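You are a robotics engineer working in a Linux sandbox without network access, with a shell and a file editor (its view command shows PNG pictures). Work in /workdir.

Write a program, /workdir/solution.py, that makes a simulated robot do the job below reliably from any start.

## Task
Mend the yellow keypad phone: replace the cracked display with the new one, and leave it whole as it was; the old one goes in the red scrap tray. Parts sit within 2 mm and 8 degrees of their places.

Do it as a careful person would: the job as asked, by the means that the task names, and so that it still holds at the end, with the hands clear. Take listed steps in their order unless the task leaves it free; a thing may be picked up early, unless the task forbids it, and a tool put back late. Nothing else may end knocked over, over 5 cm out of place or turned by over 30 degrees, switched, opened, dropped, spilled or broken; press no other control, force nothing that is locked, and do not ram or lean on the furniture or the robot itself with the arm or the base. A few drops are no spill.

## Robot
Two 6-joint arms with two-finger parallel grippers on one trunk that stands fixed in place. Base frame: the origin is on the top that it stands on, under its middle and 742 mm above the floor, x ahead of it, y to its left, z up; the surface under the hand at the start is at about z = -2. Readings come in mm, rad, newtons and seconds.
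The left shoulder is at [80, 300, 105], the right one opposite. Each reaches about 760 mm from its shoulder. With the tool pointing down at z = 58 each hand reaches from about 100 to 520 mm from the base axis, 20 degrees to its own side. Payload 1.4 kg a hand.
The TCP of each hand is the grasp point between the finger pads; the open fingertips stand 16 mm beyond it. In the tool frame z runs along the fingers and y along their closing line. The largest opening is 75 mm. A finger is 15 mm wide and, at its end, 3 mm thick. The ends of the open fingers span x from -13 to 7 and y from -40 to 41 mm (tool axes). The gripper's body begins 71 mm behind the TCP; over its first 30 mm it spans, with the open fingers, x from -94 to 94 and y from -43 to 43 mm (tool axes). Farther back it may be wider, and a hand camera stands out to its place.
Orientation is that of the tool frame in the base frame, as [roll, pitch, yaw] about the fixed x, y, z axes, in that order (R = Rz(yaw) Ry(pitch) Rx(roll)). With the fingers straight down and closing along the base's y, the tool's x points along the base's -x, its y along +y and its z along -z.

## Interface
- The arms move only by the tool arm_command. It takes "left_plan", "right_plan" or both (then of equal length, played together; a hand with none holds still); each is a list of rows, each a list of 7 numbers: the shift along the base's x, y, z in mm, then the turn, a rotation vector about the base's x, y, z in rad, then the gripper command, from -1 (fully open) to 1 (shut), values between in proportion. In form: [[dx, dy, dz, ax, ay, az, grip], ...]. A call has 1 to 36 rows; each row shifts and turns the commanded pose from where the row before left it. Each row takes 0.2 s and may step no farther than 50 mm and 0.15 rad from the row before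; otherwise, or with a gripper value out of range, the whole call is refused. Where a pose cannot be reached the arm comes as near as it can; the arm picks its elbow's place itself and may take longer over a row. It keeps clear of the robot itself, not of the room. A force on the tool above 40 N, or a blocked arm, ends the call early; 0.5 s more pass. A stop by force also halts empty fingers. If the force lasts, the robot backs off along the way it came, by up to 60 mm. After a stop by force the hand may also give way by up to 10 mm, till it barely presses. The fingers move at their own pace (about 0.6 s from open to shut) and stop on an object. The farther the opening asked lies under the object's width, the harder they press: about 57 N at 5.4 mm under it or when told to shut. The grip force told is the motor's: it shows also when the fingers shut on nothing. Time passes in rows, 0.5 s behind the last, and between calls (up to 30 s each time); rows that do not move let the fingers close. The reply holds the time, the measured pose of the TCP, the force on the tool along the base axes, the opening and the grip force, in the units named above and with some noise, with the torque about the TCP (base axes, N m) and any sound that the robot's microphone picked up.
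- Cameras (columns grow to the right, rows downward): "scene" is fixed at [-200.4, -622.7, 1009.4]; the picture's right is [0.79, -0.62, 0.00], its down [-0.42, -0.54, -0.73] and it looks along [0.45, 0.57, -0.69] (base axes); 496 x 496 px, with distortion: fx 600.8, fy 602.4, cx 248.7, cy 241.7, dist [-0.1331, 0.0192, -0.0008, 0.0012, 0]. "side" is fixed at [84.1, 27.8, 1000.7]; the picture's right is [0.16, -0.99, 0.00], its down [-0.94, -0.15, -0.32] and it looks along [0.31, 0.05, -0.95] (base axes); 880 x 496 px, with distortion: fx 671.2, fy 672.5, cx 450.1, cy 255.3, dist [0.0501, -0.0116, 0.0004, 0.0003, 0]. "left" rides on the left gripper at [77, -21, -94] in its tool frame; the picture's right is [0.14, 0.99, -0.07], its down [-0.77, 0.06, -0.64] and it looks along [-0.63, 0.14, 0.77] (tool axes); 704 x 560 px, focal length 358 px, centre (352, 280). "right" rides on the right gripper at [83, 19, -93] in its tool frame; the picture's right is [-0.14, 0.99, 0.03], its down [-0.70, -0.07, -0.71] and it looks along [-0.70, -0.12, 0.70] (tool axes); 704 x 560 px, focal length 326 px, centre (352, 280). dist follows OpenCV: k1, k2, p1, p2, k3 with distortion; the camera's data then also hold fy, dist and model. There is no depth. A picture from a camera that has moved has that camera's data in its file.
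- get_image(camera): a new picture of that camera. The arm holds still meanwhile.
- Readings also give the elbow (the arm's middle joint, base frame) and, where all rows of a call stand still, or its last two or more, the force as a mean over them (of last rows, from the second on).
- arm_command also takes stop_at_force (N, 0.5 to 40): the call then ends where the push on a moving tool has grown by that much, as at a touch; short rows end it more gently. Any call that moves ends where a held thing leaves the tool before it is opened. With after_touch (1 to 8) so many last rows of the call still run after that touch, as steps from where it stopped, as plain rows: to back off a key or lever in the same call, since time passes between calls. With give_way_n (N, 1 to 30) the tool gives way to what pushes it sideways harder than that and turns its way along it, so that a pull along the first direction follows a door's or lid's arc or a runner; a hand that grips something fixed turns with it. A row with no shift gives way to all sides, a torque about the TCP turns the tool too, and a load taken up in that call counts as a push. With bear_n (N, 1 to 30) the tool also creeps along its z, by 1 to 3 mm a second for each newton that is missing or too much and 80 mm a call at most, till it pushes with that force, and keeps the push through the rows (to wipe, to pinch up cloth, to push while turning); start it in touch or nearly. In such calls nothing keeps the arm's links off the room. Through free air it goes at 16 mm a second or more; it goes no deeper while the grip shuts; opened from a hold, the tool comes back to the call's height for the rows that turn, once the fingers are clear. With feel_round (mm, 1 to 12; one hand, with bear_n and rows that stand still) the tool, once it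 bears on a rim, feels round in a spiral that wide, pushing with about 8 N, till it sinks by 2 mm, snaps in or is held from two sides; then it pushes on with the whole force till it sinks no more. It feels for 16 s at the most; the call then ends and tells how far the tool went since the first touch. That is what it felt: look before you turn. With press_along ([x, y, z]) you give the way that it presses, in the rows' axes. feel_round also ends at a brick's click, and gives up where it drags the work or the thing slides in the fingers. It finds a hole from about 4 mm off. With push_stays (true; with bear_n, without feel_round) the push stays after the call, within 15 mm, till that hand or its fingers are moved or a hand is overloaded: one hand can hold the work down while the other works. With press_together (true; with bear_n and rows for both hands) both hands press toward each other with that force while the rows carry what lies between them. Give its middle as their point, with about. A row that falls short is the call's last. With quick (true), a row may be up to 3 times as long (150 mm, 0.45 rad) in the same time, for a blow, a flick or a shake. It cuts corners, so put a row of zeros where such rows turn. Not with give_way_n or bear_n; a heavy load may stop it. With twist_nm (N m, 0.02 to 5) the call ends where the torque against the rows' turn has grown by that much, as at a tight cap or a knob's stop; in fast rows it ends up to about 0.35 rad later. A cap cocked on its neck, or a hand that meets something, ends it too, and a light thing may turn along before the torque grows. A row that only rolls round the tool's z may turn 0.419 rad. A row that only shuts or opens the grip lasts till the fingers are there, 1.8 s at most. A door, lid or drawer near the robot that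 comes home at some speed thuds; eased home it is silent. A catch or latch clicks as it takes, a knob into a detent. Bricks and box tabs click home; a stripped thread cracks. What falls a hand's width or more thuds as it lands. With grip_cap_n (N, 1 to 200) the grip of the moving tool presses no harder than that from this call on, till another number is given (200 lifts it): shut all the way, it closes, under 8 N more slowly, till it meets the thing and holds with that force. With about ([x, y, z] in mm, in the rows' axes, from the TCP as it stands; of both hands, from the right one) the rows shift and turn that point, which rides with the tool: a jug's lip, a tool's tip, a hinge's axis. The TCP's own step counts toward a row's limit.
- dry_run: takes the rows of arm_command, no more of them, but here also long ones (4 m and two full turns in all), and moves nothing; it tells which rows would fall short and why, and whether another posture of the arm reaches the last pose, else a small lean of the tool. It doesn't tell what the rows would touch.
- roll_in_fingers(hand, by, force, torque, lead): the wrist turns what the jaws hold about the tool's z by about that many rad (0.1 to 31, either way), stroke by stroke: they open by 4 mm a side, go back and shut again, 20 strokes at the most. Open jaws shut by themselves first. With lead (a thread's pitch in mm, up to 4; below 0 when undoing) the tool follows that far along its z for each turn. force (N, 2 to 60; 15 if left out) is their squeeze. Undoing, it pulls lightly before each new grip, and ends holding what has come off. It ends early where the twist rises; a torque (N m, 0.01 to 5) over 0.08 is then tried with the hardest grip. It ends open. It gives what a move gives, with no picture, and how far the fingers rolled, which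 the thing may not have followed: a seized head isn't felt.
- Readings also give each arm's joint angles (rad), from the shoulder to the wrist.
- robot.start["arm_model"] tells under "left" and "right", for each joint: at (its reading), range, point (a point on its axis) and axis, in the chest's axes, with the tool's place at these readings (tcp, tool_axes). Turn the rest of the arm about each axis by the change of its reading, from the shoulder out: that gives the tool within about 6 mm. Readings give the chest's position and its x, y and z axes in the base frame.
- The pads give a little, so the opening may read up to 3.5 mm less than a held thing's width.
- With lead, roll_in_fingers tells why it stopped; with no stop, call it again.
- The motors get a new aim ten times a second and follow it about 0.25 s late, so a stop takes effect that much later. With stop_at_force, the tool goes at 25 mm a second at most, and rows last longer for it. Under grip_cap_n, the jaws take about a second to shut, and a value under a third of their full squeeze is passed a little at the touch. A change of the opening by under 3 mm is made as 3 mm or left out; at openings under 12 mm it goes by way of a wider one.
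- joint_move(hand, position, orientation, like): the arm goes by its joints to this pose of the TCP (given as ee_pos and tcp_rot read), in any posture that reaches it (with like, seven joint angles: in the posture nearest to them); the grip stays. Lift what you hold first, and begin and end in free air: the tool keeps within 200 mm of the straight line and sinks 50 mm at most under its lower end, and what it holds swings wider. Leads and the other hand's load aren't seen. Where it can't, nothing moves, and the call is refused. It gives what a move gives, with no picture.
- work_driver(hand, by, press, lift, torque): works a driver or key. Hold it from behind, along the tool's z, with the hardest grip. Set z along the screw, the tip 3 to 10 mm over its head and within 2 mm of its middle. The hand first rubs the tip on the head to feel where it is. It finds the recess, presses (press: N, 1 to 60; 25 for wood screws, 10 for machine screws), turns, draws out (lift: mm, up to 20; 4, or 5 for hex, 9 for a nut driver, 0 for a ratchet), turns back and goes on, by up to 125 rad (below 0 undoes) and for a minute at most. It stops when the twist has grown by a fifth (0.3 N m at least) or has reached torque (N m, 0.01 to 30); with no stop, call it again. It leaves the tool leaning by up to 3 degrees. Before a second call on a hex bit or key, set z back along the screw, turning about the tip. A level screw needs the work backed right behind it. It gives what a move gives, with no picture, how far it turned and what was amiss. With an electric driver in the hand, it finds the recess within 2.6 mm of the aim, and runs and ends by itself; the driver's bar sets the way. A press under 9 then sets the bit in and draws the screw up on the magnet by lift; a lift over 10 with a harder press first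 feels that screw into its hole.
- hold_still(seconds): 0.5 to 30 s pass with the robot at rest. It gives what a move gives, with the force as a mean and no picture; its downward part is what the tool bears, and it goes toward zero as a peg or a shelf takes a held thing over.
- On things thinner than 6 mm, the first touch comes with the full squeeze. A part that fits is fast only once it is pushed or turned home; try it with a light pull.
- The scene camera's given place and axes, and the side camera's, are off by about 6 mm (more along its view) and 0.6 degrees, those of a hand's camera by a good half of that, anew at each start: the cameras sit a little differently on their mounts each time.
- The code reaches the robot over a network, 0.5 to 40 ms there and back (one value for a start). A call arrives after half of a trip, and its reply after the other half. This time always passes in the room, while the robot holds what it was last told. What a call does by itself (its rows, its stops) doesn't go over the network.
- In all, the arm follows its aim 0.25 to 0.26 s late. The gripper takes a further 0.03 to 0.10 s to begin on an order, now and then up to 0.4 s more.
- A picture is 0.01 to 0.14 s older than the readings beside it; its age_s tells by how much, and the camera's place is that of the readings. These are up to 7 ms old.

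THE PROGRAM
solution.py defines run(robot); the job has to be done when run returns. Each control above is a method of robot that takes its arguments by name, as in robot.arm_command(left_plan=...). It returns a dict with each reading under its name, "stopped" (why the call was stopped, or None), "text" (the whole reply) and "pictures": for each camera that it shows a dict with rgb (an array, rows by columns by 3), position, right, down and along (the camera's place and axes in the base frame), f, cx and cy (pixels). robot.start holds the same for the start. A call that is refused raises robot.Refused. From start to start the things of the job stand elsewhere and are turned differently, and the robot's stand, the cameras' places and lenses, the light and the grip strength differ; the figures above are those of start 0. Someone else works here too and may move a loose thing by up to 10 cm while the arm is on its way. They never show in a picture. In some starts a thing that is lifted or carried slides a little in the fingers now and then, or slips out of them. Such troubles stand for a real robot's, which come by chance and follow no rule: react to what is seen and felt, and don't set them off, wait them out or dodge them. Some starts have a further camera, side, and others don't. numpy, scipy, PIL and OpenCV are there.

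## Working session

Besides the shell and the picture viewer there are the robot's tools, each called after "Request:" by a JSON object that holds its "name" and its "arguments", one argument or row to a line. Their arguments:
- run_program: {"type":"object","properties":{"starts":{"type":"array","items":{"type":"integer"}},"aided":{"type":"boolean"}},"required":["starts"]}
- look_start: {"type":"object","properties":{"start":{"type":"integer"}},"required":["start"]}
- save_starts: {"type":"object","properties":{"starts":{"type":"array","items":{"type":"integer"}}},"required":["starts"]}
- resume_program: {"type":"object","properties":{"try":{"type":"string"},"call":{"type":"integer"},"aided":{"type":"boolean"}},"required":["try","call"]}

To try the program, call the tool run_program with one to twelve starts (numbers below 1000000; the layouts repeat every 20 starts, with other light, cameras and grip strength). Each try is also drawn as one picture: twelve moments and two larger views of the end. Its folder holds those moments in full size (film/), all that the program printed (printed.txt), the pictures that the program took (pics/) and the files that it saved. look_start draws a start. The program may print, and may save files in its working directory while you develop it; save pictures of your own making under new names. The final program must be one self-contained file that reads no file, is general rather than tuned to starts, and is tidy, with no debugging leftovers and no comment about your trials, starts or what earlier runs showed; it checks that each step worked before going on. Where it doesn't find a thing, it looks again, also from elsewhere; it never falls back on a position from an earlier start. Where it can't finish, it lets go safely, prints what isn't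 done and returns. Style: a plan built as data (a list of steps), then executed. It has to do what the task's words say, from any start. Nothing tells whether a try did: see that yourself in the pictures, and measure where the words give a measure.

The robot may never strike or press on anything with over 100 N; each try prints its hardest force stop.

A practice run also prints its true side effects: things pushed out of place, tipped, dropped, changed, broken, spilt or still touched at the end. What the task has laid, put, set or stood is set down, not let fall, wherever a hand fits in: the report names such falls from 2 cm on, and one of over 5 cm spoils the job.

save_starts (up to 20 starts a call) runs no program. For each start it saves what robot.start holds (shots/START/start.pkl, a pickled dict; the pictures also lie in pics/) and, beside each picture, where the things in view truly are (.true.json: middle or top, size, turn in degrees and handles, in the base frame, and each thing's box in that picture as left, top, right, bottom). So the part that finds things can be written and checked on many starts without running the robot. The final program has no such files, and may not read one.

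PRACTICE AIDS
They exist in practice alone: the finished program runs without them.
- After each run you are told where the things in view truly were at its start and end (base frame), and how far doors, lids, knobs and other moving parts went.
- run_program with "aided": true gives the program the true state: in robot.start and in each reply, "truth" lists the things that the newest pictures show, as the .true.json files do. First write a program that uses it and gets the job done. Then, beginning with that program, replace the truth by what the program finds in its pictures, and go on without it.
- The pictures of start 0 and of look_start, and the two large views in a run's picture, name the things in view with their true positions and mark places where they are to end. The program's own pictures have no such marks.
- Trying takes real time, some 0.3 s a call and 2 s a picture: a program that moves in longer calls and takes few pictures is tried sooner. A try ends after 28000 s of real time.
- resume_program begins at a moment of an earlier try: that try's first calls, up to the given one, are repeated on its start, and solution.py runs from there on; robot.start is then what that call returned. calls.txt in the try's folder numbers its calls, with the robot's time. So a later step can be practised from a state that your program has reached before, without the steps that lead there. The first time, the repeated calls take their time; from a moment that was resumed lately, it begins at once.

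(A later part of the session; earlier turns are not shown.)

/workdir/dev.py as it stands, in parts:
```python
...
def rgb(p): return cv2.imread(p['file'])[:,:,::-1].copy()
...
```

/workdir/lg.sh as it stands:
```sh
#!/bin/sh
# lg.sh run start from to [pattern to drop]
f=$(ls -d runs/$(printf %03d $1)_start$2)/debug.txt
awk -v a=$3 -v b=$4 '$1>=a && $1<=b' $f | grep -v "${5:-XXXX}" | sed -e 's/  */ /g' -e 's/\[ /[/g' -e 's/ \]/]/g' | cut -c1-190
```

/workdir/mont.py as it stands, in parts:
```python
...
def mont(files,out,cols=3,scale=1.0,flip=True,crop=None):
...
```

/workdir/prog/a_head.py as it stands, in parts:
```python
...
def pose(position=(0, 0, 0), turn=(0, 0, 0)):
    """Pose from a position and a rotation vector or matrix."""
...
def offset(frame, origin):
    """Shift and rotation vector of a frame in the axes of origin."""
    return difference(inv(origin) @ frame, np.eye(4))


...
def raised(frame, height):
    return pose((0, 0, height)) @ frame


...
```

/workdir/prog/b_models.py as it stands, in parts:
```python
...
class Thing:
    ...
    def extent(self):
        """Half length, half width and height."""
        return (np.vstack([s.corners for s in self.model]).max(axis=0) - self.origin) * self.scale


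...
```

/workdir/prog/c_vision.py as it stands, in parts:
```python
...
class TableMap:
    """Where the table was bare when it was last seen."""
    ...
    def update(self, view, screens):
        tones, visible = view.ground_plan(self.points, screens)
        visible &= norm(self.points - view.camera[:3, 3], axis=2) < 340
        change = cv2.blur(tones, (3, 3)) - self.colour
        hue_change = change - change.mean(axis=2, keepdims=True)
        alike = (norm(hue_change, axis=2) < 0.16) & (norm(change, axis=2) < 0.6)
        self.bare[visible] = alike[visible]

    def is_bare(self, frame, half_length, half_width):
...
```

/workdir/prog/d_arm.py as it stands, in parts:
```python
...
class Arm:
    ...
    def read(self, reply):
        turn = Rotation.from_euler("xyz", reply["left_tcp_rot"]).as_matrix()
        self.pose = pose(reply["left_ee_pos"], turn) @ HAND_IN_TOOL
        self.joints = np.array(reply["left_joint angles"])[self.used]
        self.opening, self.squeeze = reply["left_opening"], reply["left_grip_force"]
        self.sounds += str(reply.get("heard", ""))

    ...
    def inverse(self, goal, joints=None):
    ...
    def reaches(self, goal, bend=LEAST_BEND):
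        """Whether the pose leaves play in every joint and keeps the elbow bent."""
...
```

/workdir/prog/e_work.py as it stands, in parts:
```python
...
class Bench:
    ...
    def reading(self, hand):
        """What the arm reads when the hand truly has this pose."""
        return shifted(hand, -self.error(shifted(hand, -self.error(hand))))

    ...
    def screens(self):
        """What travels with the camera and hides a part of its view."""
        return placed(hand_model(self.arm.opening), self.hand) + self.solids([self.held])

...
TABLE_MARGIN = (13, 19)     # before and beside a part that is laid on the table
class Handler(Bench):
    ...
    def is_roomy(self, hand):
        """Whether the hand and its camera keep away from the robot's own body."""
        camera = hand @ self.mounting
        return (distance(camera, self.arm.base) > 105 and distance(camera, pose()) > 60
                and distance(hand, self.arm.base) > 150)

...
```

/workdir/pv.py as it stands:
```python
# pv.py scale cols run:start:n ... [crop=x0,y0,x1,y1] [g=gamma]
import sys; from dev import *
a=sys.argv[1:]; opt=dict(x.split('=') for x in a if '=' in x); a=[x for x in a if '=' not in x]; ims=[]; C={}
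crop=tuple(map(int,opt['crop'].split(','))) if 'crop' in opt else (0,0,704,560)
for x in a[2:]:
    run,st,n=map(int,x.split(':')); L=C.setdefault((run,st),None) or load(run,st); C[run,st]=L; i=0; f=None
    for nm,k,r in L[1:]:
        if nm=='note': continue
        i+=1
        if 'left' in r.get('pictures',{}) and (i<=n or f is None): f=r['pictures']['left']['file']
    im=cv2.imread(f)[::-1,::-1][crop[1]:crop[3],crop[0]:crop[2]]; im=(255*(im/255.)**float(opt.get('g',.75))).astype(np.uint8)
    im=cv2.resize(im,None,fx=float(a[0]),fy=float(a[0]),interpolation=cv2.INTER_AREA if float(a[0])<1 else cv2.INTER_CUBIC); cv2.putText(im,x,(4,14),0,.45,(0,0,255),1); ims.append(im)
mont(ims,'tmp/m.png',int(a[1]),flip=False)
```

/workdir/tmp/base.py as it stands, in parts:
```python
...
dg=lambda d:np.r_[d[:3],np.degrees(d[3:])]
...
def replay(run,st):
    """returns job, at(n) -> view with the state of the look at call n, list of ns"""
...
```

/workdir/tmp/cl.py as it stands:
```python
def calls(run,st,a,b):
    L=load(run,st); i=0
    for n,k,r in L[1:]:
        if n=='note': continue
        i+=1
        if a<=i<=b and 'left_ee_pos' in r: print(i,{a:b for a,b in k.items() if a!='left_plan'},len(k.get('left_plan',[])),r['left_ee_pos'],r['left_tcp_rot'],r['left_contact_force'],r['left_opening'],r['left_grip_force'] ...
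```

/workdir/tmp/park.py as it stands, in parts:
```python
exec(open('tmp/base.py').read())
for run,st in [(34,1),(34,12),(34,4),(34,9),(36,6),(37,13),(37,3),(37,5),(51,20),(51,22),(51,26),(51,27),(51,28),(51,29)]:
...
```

View /workdir/tmp/m.png

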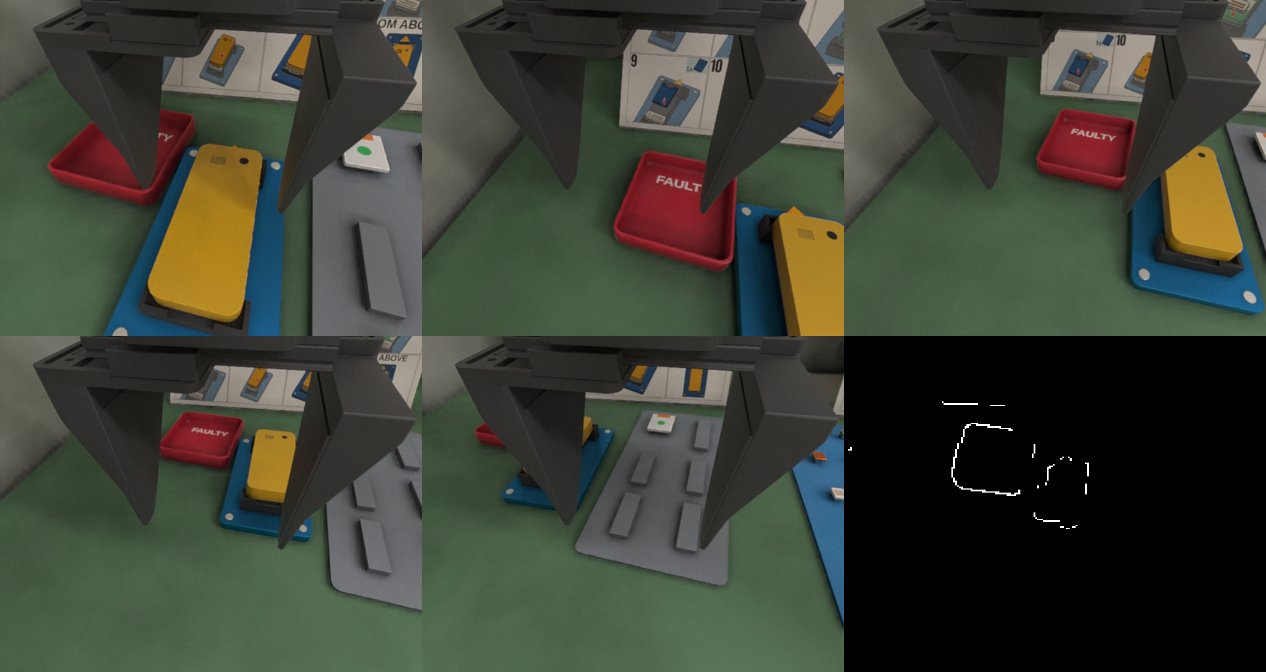

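```bash
cd /workdir && ./lg.sh 53 35 283 330; python pv.py 0.6 3 53:35:288 53:35:292 53:35:295 53:35:301 53:35:307 53:35:322
```

```text
283 515 see [0.95] hand-part [-0.02 2.22 12.94 -0.36 -0.92 0.26]
283 515 approach scrap tray
284 516 travel [445. 343. 47.] 1 [1.09 0.32 3.01 0.24 -0.75 -0.08]
285 516 spot scrap tray 0.74 0 [115. 148.98 4. 0. 0. -9.]
286 516 see [0.95] hand-part [0.22 0.68 51.44 0.27 -0.75 0.16]
286 516 == lay_in new display
286 516 hover new display
286 516 grasp new display
287 517 grip 48.2 48.5
287 517 approach new display
288 523 travel [347. 60. 47.] 1 [-1.58 -0.3 2.14 -0.25 0.19 -0.05]
290 524 travel [342. 58. 22.] 1 [-1.64 1.44 1.2 0.07 0.44 -0.1]
291 529 settle [-0.33 1.23 2.5 -0.31 0.07 0.01] sag [1.3 -8.16 0.16 -4.64 -0.09 0.22]
292 529 see [1.0] hand-part [-0.15 2.9 13.77 -0.32 0.01 0.13]
300 558 settle [-2.21 1.34 -0.84 0.22 0.2 -0.21] sag [1.69 -8.46 1.99 -6.43 0.85 1.71]
301 558 LOST new display [0.29, 0.29, 0.3, 0.28]
301 558 !! MISHAP the new display is not where it was [0.29, 0.29, 0.3, 0.28]
301 558 recover
303 561 grip 56.5 56.4
304 564 == lay_in new display
304 564 hover new display
304 564 grasp new display
305 565 grip 48.2 48.5
305 565 approach new display
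306 567 travel [341. 57. 47.] 1 [1.51 -1.54 2.93 -0.41 -0.61 -0.1]
307 567 LOST new display [0.34, 0.63, 0.34, 0.62]
307 567 spot new display 0.88 0.88 [-18.05 -118.22 12.84 -29.23 6.34 -7.5]
308 572 travel [344. 63. 24.] 31 [0.9 0.56 2.98 -0.16 -0.23 0.05]
309 577 settle [-0.79 -0.44 1.79 -0.01 -0.04 -0.13] sag [0.44 -5.83 2.86 -9.62 0.78 1.91]
310 577 see [0.22, 0.8] hand-part [0.06 -1.9 6.19 11.87 1.71 3.6]
312 589 settle [0.59 0.27 2.12 -0.09 0.12 -0.03] sag [1.64 -5.75 7.83 -16.67 2.39 3.53]
313 589 see [0.12, 0.78, 0.16, 0.78] hand-part [1.28 -2.12 10.11 1.16 0.12 -0.64]
321 618 settle [1.68 -3.02 6.79 -1.42 -0.55 0.01] sag [15.46 27.68 16.72 -22.39 30. -9.63]
322 618 LOST new display [0.22, 0.33, 0.23, 0.31]
322 618 !! MISHAP the new display is not where it was [0.22, 0.33, 0.23, 0.31]
322 618 recover
324 621 grip 56.3 56.0
325 625 == lay_in new display
325 625 hover new display
325 625 grasp new display
326 626 grip 48.2 48.3
326 626 approach new display
327 630 travel [343. 67. 47.] 1 [-2.67 1.3 -17.15 2.45 0.46 -1.56]
328 630 LOST new display [0.08, 0.16, 0.41, 0.48]
328 630 spot new display 0.0 0.48 
328 630 search new display
329 634 travel [341. 68. 47.] 2 [-2.25 0. -16.8 2.42 0.61 -1.5]
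330 636 travel [294. 60. 90.] 1 [-2.11 0.77 -12.86 2.05 0.28 -1.67]
```

View /workdir/tmp/m.png

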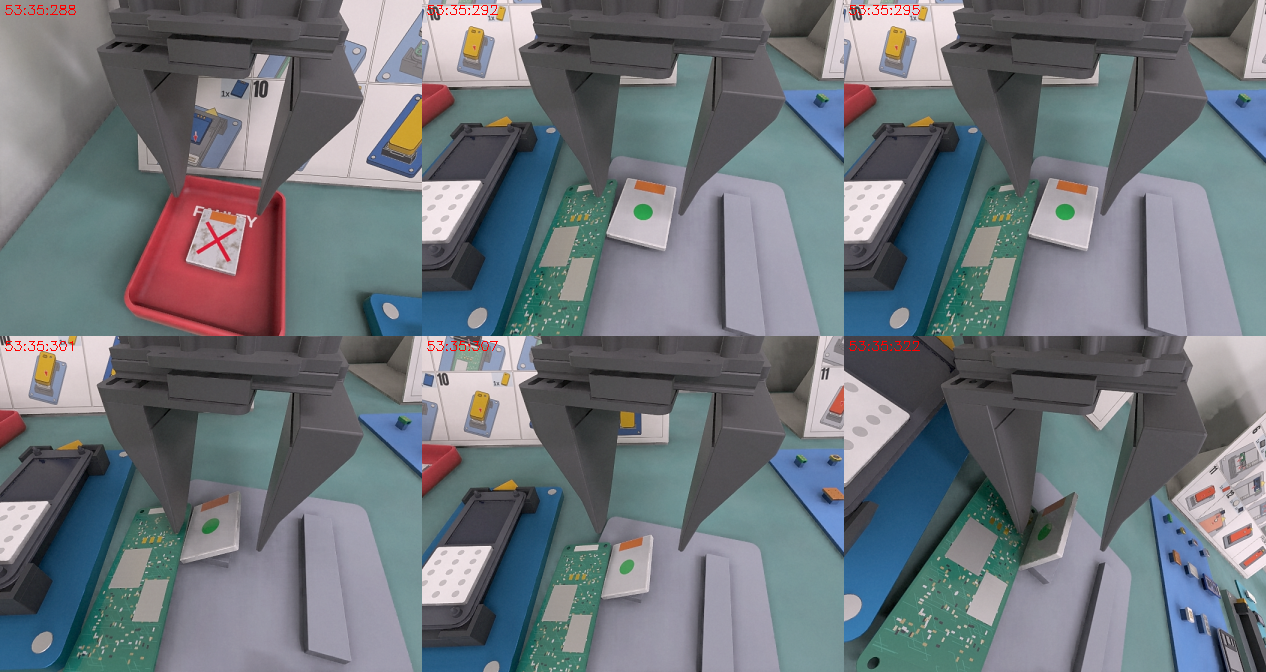

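```bash
cd /workdir && ./lg.sh 53 35 30 48 travel | grep -v "spot"; grep -n "place\| ribs" runs/053_start35/debug.txt | tail -12 | cut -c1-200; python pv.py 0.6 3 53:35:40 53:35:42 53:35:44
```

```text
 30 43 grip 75.0 74.7
 31 43 == survey
 33 46 ribs []
 35 52 ribs []
 37 57 ribs [(0.61, 230.0, 82.0, -8)]
 39 64 ribs [(0.82, 147.0, 93.0, -8), (0.73, 310.0, 3.0, -8), (0.7, 218.0, 18.0, -8), (0.64, 227.0, 81.0, -8), (0.5, 352.0, -3.0, -8)]
 41 67 ribs [(0.8, 229.0, 78.0, -8), (0.61, 310.0, 1.0, -8)]
 43 70 ribs [(0.54, 333.0, -2.0, -11), (0.48, 309.0, 91.0, -8)]
 45 72 ribs [(0.61, 311.0, 2.0, -8), (0.52, 231.0, 77.0, -8)]
 45 72 == park cover
 45 72 grasp cover
 46 74 grip 62.0 61.6
46: 43   70   ribs [(0.54, 333.0, -2.0, -11), (0.48, 309.0, 91.0, -8)]
49: 45   72   ribs [(0.61, 311.0, 2.0, -8), (0.52, 231.0, 77.0, -8)]
68: 84  123   place table [-20. 120.]
92:108  175   place table [-140.   20.]
119:144  239   place table [-110.   80.]
122:147  244   place table [-110.   90.]
149:182  309   place rib [-145.  -85.]
151:184  314   ribs [(0.57, 226.0, 82.0, -8)]
177:226  390   place rib [-135. -150.]
179:228  394   ribs [(0.57, 214.0, 18.0, -8)]
202:251  447   place rib [-49. -85.]
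204:253  449   ribs []
```

View /workdir/tmp/m.png

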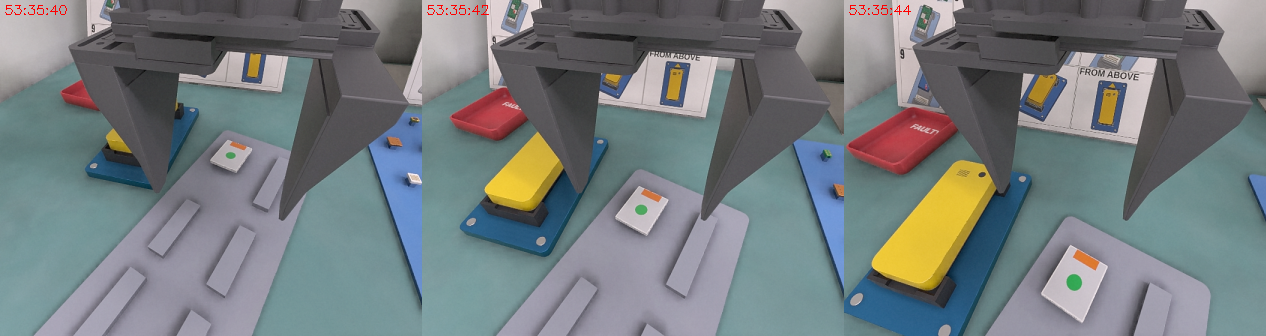

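```bash
cd /workdir && ./lg.sh 53 30 268 330 "settle\| grip "; echo ...; ./lg.sh 53 30 330 440 "settle\| grip \|see\|travel"
```

```text
268 501 travel [367. -65. 54.] 11 [-1.32 2.13 -3.16 0.45 0.69 0.04]
269 502 travel [367. -65. 34.] 11 [-0.48 1.29 0.93 -0.05 0.17 0.13]
273 514 see [0.99] hand-part [-0.29 4.11 12.12 0.23 -6.6 -0.12]
278 528 see [0.98] hand-part [-0.31 -1.9 13.69 -0.1 -7.06 -0.06]
281 535 see [0.98] hand-part [3.16 0.07 -0.6 -0.85 -7.37 0.05]
281 535 lift new display
283 538 see [0.99] hold [3.28 0.08 -0.68 -0.82 -7.65 0.05]
283 538 place table [-180. 60.]
284 540 travel [371. -71. 45.] 11 [2.13 -1.12 0.08 -0.05 -0.11 -0.18]
285 546 HEARD None stopped in row 26 (left hand): the arm was blocked (forearm on something outside); the commanded pose is now the measured one [0.6, 1.4, -1.0]
285 546 !! MISHAP the arm stopped (stopped in row 26 (left hand): the arm was blocked (forearm on something outside); the commanded pose is now the measured one) 
285 546 recover
287 550 == lay_in new display
287 550 hover new display
288 550 see [0.99] hold [3.35 0.1 -0.76 -0.75 -7.72 0.03]
288 550 place table [-180. 60.]
289 552 travel [119. 148. 45.] 11 [1.22 -4.34 -0.29 -0.23 -0.36 0.03]
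290 552 place rib [-124. -223.]
291 556 travel [168. -87. 45.] 11 [-1.21 -6.56 0.5 -0.8 -0.4 0.2]
292 556 ribs [(0.55, 184.0, -138.0, 2)]
292 556 set_down
293 559 travel [186. -138. 45.] 11 [1.28 -6.48 1.01 -1.01 -0.5 0.28]
294 560 travel [186. -138. 30.] 11 [-0.05 -4.8 1.02 -0.73 -0.38 0.22]
300 585 lowered [2.67 -3.29 9.2 -0.44 -0.26 0.17]
300 585 release
303 590 see [0.99] hand-part [5.49 -1.53 14.03 -1.39 -8.11 0.17]
303 590 grasp new display
304 590 approach new display
305 592 travel [189. -143. 54.] 12 [1.76 -2.44 4.72 -0.5 -0.23 -0.04]
306 594 travel [145. -143. 54.] 4 [0.41 -3.5 -2.09 0.53 -0.19 0.35]
308 595 travel [145. -147. 54.] 4 [-1.92 -4.44 3.92 -0.51 -0.28 0.15]
309 597 travel [183. -141. 54.] 4 [2.53 -1.56 4.92 -0.39 -0.25 0.33]
310 599 travel [183. -141. 37.] 4 [1.69 -0.35 1.44 0.01 -0.08 0.35]
312 603 see [0.99] hand-part [0.53 -1.88 15.68 -0.28 -0.14 0.32]
321 633 see [0.98] hand-part [0.21 2.04 0.96 0.17 0.03 -0.1]
329 658 see [0.96] hand-part [0.25 -0.3 2.28 0.12 0.14 -0.11]
...
342 691 lift new display
344 695 place rib [-123. -225.]
347 698 ribs [(0.54, 183.0, -137.0, 2)]
347 698 set_down
353 720 lowered [-2.09 -2.83 7.23 -0.44 -0.32 0.15]
353 720 release
356 723 grasp new display
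357 724 approach new display
412 886 !! MISHAP the fingers do not come to rest beside the new display 
412 886 recover
415 892 == lay_in new display
415 892 hover new display
415 892 grasp new display
416 893 approach new display
```

```bash
cd /workdir && grep " place " runs/053_start30/debug.txt; ls runs/053_start30 runs/053_start30/film; cat tmp/cl.py; cat > tmp/t.py <<'E'
exec(open('tmp/base.py').read())
exec(open('tmp/cl.py').read())
calls(53,30,284,289)
j,at,ns=replay(53,30)
b=[k['bare'] for n,k,x in j.log if n=='note' and k['tag']=='map'][0]
v=at(290); print(j.jig.pose)
b=cv2.resize((b*255).astype(np.uint8).T[::-1,::-1],(560,560),interpolation=0)
b=np.pad(b,((0,0),(0,144)))
ims=[np.dstack([b]*3), at(288).rgb[::-1,::-1,::-1], at(290).rgb[::-1,::-1,::-1]]
ims=[cv2.resize(np.ascontiguousarray(i),None,fx=.7,fy=.7) for i in ims]
mont(ims,'tmp/m.png',3,flip=False)
E
timeout 200 python - < tmp/t.py
```

```text
 76  115   place table [-40. 110.]
101  171   place table [-130.    0.]
138  238   place table [-180.   -0.]
172  303   place table [-130.   70.]
207  370   place table [-130.  -70.]
229  415   place rib [-127. -159.]
283  538   place table [-180.   60.]
288  550   place table [-180.   60.]
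290  552   place rib [-124. -223.]
344  695   place rib [-123. -225.]
runs/053_start30:
calls.txt
debug.txt
film
film.png
log.pkl
pics
printed.txt
solution.py

runs/053_start30/film:
00_0s.png
01_40s.png
02_96s.png
03_143s.png
04_231s.png
05_324s.png
06_510s.png
07_707s.png
08_879s.png
09_1032s.png
10_1275s.png
11_1494s.png
def calls(run,st,a,b):
    L=load(run,st); i=0
    for n,k,r in L[1:]:
        if n=='note': continue
        i+=1
        if a<=i<=b and 'left_ee_pos' in r: print(i,{a:b for a,b in k.items() if a!='left_plan'},len(k.get('left_plan',[])),r['left_ee_pos'],r['left_tcp_rot'],r['left_contact_force'],r['left_opening'],r['left_grip_force'],(r['stopped'] or '')[30:90])
284 {} 5 [371.7, -71.3, 60.4] [-3.112, 0.192, -3.141] [3.2, -3.8, 1.2] 35.7 15.3 
285 {} 27 [118.0, 147.4, 59.0] [-3.103, 0.186, 3.091] [0.6, 1.4, -1.0] 35.7 15.4  the arm was blocked (forearm on something outside); the com
286 {} 7 [118.9, 143.1, 59.4] [-3.089, 0.197, 3.094] [0.6, 1.2, -1.5] 35.7 15.5 
287 {} 9 [119.8, 138.3, 61.3] [-3.075, 0.208, 3.098] [0.5, 0.1, -0.8] 35.7 15.2 
289 {} 4 [118.6, 144.4, 60.1] [-3.094, 0.197, 3.089] [1.6, -3.9, -0.8] 35.7 15.6 
[[  1.     0.02   0.   311.02]
 [ -0.02   1.     0.    84.97]
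 [  0.     0.     1.    -0.59]
 [  0.     0.     0.     1.  ]]
```

View /workdir/tmp/m.png

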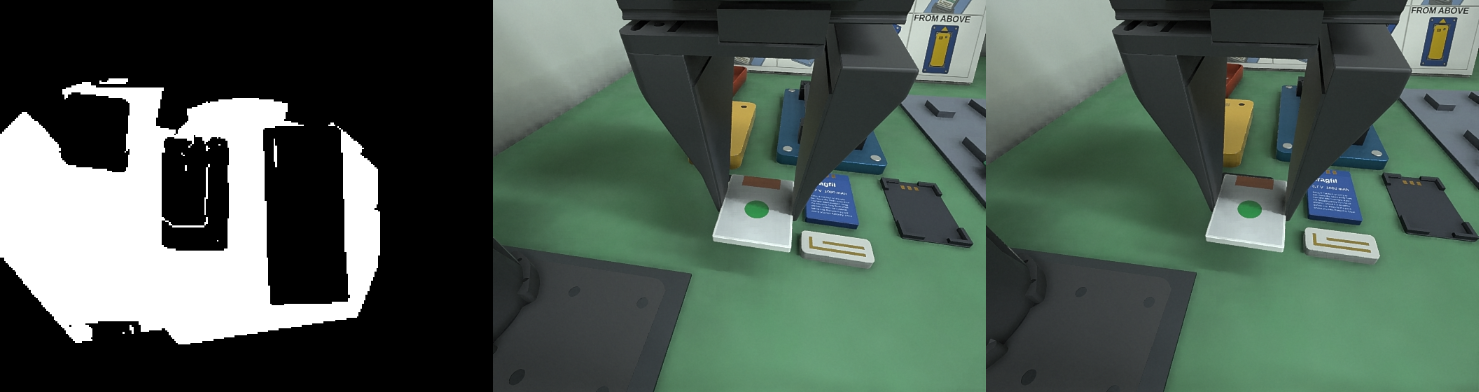

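```bash
cd /workdir && cat > tmp/t.py <<'E'
exec(open('tmp/base.py').read())
j,at,ns=replay(53,30)
t=TableMap(at(31 if 31 in ns else 30),j.jig.pose); t.bare=[k['bare'] for n,k,x in j.log if n=='note' and k['tag']=='map'][0]; j.table=t
v=at(290); p=j.held
print(dg(offset(j.tray.pose,j.jig.pose)), [(q.name,offset(q.pose,j.jig.pose)[:2]) for q in j.parts.values() if not q.seated])
for upd in (0,1):
    if upd: t.update(v,j.screens())
    for x,y in ((-40,180),(-70,180),(-100,180),(-120,150),(-10,180),(-40,200)):
        s=j.jig.pose@pose((x,y,0)); h=s@inv(j.hold)
        print(x,y,t.is_bare(s,*p.extent[:2]+TABLE_MARGIN),j.is_roomy(h),j.arm.reaches(j.reading(raised(h,25))), j.arm.inverse(j.reading(raised(h,25))))
print(j.arm.limits)
print(j.arm.joints, j.arm.pivots)
E
timeout 200 python - < tmp/t.py
```

```text
[ 97.15 170.86   4.     0.     0.    -9.  ] [('cover', array([-41.07, 110.73])), ('battery', array([-129.32,   -0.4 ])), ('antenna', array([-180.74,   -2.03])), ('speaker', array([-130.5 ,   70.33])), ('cradle', array([-129.41,  -71.39])), ('board', array([-126.6 , -163.28])), ('cracked display', array([100.06, 170.63])), ('new display', array([-192.24,   49.31]))]
-40 180 True True True [ 0.17 -0.17  2.3   0.82  1.61  0.11]
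-70 180 True False True [ 0.2  -0.3   2.4   0.85  1.62  0.13]
-100 180 True False True [ 0.23 -0.43  2.48  0.9   1.62  0.16]
-120 150 True False True [ 0.42 -0.48  2.51  0.93  1.65  0.36]
-10 180 True True True [ 0.16 -0.05  2.2   0.8   1.61  0.09]
-40 200 True True True [ 0.09 -0.18  2.31  0.82  1.6   0.03]
-40 180 True True True [ 0.17 -0.17  2.3   0.82  1.61  0.11]
-70 180 True False True [ 0.2  -0.3   2.4   0.85  1.62  0.13]
-100 180 True False True [ 0.23 -0.43  2.48  0.9   1.62  0.16]
-120 150 True False True [ 0.42 -0.48  2.51  0.93  1.65  0.36]
-10 180 True True True [ 0.16 -0.05  2.2   0.8   1.61  0.09]
-40 200 True True True [ 0.09 -0.18  2.31  0.82  1.6   0.03]
[[-2.58 -1.54  0.03 -1.54  0.03 -2.06]
 [ 3.02  2.06  3.05  1.54  3.11  2.06]]
[ 1.13 -0.45  2.41  1.04  1.72  1.06] [[ 60.1 300.   64.1]
 [ 80.1 299.8 105. ]
 [191.7 298.7 344.3]
 [443.6 296.2 355.8]
 [483.4 295.9 281.9]
 [444.  295.4 246.5]]
```

```bash
cd /workdir && cat > tmp/t.py <<'E'
import glob,re,numpy as np
np.set_printoptions(precision=1,suppress=True,linewidth=200)
R=[]
for f in sorted(glob.glob('runs/05[0-3]_start*/debug.txt')):
    last=0
    for l in open(f):
        p=l.split()
        if not p or not p[0].isdigit(): continue
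        n=int(p[0])
        if ' settle ' in l:
            a=[np.array(x.split(),float) for x in re.findall(r'\[(.*?)\]',l)]
            R.append((f[5:16],n,n-last,*a))
        last=n
print(len(R), np.bincount([min(r[2],9) for r in R]))
S=np.array([r[4] for r in R]); print(np.percentile(S,[0.5,5,50,95,99.5],axis=0))
for r in R:
    if r[2]>=8 and (abs(r[3][:3]).max()>2.5 or abs(r[4]).max()>20): print(*r)
E
timeout 200 python - < tmp/t.py
```

```text
710 [  0 432 111  34  23  13   5   5  87]
[[-30.  -30.  -18.1 -30.  -30.  -30. ]
 [-30.  -30.  -13.5 -30.  -30.  -30. ]
 [ -0.1  -3.9  -1.6   0.1  -0.8   0. ]
 [  6.2   8.8  30.   14.2   3.3   7.1]
 [ 10.8  15.9  30.   23.9  15.   14.5]]
050_start23 292 8 [-1.4  0.8 -0.1  0.1  0.1 -0.1] [ -0.3 -22.8  27.  -17.7   2.2   1.3]
050_start23 307 8 [-1.7  2.2 -1.8  0.4  0.3  0.1] [  2.1 -24.   21.2 -13.5   3.1   1.1]
050_start23 447 8 [ 0.4 -1.1 -1.  -0.1  0.1 -0. ] [ -1.  -20.8  19.2  -8.3  -1.9  -1. ]
051_start24 410 8 [ 0.2  0.2  0.6 -0.  -0.2  0. ] [ -1.5  15.1   4.9 -27.1  -3.6   2.8]
051_start24 421 8 [ 0.1 -1.2  0.7 -0.2 -0.1 -0.1] [ -4.1  18.1  11.2 -22.9   1.5   0. ]
051_start24 447 8 [-0.3  1.4  0.7  0.3 -0.1  0.2] [ -2.5  16.1  13.4 -30.  -11.2   3. ]
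053_start26 487 8 [ 9.3 -1.4  8.6  2.1 -2.7  1.2] [-30. -30.  30. -30. -30. -30.]
053_start26 496 8 [ 8.8 -1.  10.   2.1 -2.7  1.3] [-30. -30.  30. -30. -30. -30.]
053_start26 505 8 [ 8.8 -1.6 11.3  1.9 -2.7  1.3] [-30. -30.  30. -30. -30. -30.]
053_start26 514 8 [ 8.8 -1.  11.1  2.  -2.9  1.5] [-30. -30.  30. -30. -30. -30.]
053_start26 523 8 [ 9.1 -0.8 11.   2.  -2.9  1.5] [-30. -30.  30. -30. -30. -30.]
053_start26 532 8 [ 8.9 -0.7 11.   2.2 -3.   1.4] [-30. -30.  30. -30. -30. -30.]
053_start26 548 8 [ 7.   2.   9.1  3.  -2.6  1.5] [-30. -30.  30. -30. -30. -30.]
053_start26 557 8 [ 7.4  0.4  9.5  2.7 -2.6  1.6] [-30. -30.  30. -30. -30. -30.]
053_start26 566 8 [ 7.4  2.3  9.   3.2 -2.5  1.6] [-30. -30.  30. -30. -30. -30.]
053_start26 575 8 [ 7.7  1.3  9.9  2.8 -2.8  1.6] [-30. -30.  30. -30. -30. -30.]
053_start26 584 8 [ 7.1  1.3  9.5  2.8 -2.6  1.9] [-30. -30.  30. -30. -30. -30.]
053_start26 593 8 [ 6.6  1.7  9.2  3.2 -2.7  1.8] [-30. -30.  30. -30. -30. -30.]
053_start26 609 8 [ 6.3  1.6  8.7  3.2 -2.6  2.2] [-30. -30.  30. -30. -30. -30.]
053_start26 618 8 [ 6.   1.2  8.5  2.9 -2.8  2. ] [-30. -30.  30. -30. -30. -30.]
053_start26 627 8 [ 6.3  0.8  8.2  3.1 -2.9  2.2] [-30. -30.  30. -30. -30. -30.]
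053_start26 636 8 [ 6.3  1.2  9.2  3.  -3.   2.4] [-30. -30.  30. -30. -30. -30.]
053_start26 645 8 [ 6.8  1.1  9.1  3.  -2.9  2.2] [-30. -30.  30. -30. -30. -30.]
053_start26 654 8 [ 7.5  0.2 10.8  2.7 -3.   2.2] [-30. -30.  30. -30. -30. -30.]
053_start26 670 8 [ 6.6  0.4  9.3  2.8 -3.   2.6] [-30. -30.  30. -30. -30. -30.]
053_start26 679 8 [ 6.8 -0.3  9.8  2.5 -2.9  2.7] [-30. -30.  30. -30. -30. -30.]
053_start26 688 8 [ 7.7  0.6  8.9  2.7 -3.   2.7] [-30. -30.  30. -30. -30. -30.]
053_start26 697 8 [ 7.1  0.4  9.6  2.6 -3.   2.6] [-30. -30.  30. -30. -30. -30.]
053_start26 706 8 [ 7.   1.4  9.2  3.  -3.   2.6] [-30. -30.  30. -30. -30. -30.]
053_start26 715 8 [ 7.9  1.5  9.8  2.8 -3.   3. ] [-30. -30.  30. -30. -30. -30.]
053_start26 731 8 [ 7.2  1.4  9.8  2.7 -3.   3.1] [-30. -30.  30. -30. -30. -30.]
053_start26 740 8 [ 8.8  0.6  9.8  2.5 -3.1  2.8] [-30. -30.  30. -30. -30. -30.]
053_start26 749 8 [ 8.2  0.6 10.7  2.5 -3.1  3.1] [-30. -30.  30. -30. -30. -30.]
053_start26 758 8 [ 7.9  0.9 11.2  2.6 -3.2  3.1] [-30. -30.  30. -30. -30. -30.]
053_start26 767 8 [ 6.9  0.7 11.6  2.5 -3.1  3.3] [-30. -30.  30. -30. -30. -30.]
053_start26 776 8 [ 7.5  0.3 11.4  2.2 -3.   3.4] [-30. -30.  30. -30. -30. -30.]
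053_start26 792 8 [ 7.   0.5 10.2  2.4 -2.8  3.4] [-30. -30.  30. -30. -30. -30.]
053_start26 801 8 [ 7.2  0.4  9.9  2.4 -3.   3.4] [-30. -30.  30. -30. -30. -30.]
053_start26 810 8 [ 7.8  0.4  8.7  2.8 -2.9  3.6] [-30. -30.  30. -30. -30. -30.]
053_start26 819 8 [ 8.2  0.5  8.4  2.4 -2.9  3.3] [-30. -30.  30. -30. -30. -30.]
053_start26 828 8 [ 9.3  0.3  8.8  2.3 -2.9  3.6] [-30. -30.  30. -30. -30. -30.]
053_start26 837 8 [ 9.4 -0.1  7.9  1.9 -2.6  4. ] [-30. -30.  30. -30. -30. -30.]
053_start26 853 8 [ 9.2  0.   6.9  2.2 -2.5  3.9] [-30. -30.  30. -30. -30. -30.]
053_start26 862 8 [ 9.9 -0.5  6.3  1.9 -2.5  3.7] [-29.3 -30.   30.  -30.  -30.  -30. ]
053_start26 871 8 [10.5 -0.7  7.3  1.7 -2.7  4. ] [-29.2 -30.   30.  -30.  -30.  -30. ]
053_start26 880 8 [10.3 -0.8  7.   1.7 -2.5  4. ] [-27. -30.  30. -30. -30. -30.]
053_start26 889 8 [10.4 -0.7  5.8  1.4 -2.6  3.9] [-24.3 -30.   30.  -30.  -30.  -30. ]
053_start26 898 8 [ 9.8 -1.2  6.8  1.5 -2.6  3.7] [-21.6 -30.   30.  -30.  -30.  -30. ]
053_start26 915 8 [ 9.9  0.4  6.2  1.8 -2.8  3.9] [-25.3 -30.   30.  -30.  -30.  -30. ]
053_start26 924 8 [10.2 -0.6  5.7  1.5 -2.7  4. ] [-23.5 -30.   30.  -30.  -30.  -30. ]
053_start26 933 8 [10.2 -0.7  5.6  1.4 -2.8  3.8] [-20.2 -29.9  30.  -30.  -30.  -30. ]
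053_start26 942 8 [10.  -0.8  6.5  1.4 -2.6  3.7] [-17.9 -28.4  30.  -30.  -30.  -30. ]
053_start26 951 8 [ 9.6 -0.1  7.6  1.5 -2.6  3.4] [-16.3 -25.2  30.  -30.  -30.  -30. ]
053_start26 960 8 [10.   0.2  7.8  1.7 -2.7  3.6] [-15.6 -27.   30.  -30.  -30.  -30. ]
053_start26 976 8 [ 9.7  1.1  7.5  1.8 -2.6  3.6] [-16.8 -30.   30.  -30.  -30.  -30. ]
053_start26 985 8 [10.1  0.5  7.6  1.8 -2.6  3.5] [-15.3 -30.   30.  -30.  -30.  -30. ]
053_start26 994 8 [ 9.7  0.5  8.3  1.9 -2.8  3.5] [-15. -30.  30. -30. -30. -30.]
053_start26 1003 8 [10.5  0.7 10.   1.9 -2.7  3.7] [-15.9 -30.   30.  -30.  -30.  -30. ]
053_start26 1012 8 [ 9.8  0.4  8.8  1.9 -2.6  3.7] [-15. -30.  30. -30. -30. -30.]
053_start26 1021 8 [10.   1.4  9.7  2.5 -2.7  3.6] [-13.1 -30.   30.  -30.  -30.  -30. ]
053_start26 1037 8 [10.1  0.9  9.9  2.2 -2.6  3.7] [-11.5 -30.   30.  -30.  -30.  -30. ]
053_start26 1046 8 [10.4 -0.3  8.9  2.1 -2.7  3.7] [-10.4 -30.   30.  -30.  -30.  -30. ]
053_start26 1055 8 [ 9.1 -0.2  8.5  2.5 -2.5  3.5] [ -7. -30.  30. -30. -30. -30.]
053_start26 1064 8 [ 9.4 -0.8  9.   2.4 -2.5  3.4] [ -5.7 -30.   30.  -30.  -30.  -30. ]
053_start26 1073 8 [ 9.  -1.2 10.4  2.1 -2.3  3.7] [ -5.6 -30.   30.  -30.  -30.  -30. ]
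053_start26 1082 8 [ 9.5 -1.6  9.1  2.5 -2.4  3.7] [ -5.9 -30.   30.  -30.  -30.  -30. ]
053_start30 396 8 [ 2.8  2.8 -0.7  0.1  0.1  0.1] [ 0.1  0.1 -6.6 18.5 -1.7 -2. ]
053_start30 431 8 [-1.4 -2.   0.2 -0.1 -0.2 -0.1] [-1.5 -2.3 -5.3 22.5 -1.7 -1.9]
053_start30 440 8 [-2.5 -1.6 -0.4  0.  -0.1 -0. ] [-2.6 -3.1 -8.1 25.  -2.8 -4. ]
053_start30 521 8 [-0.3 -0.5 -1.3 -0.1  0.1  0.1] [-5.2 -1.7  0.5 20.3  7.7 -5.2]
053_start35 321 8 [ 1.7 -3.   6.8 -1.4 -0.6  0. ] [ 15.5  27.7  16.7 -22.4  30.   -9.6]
```

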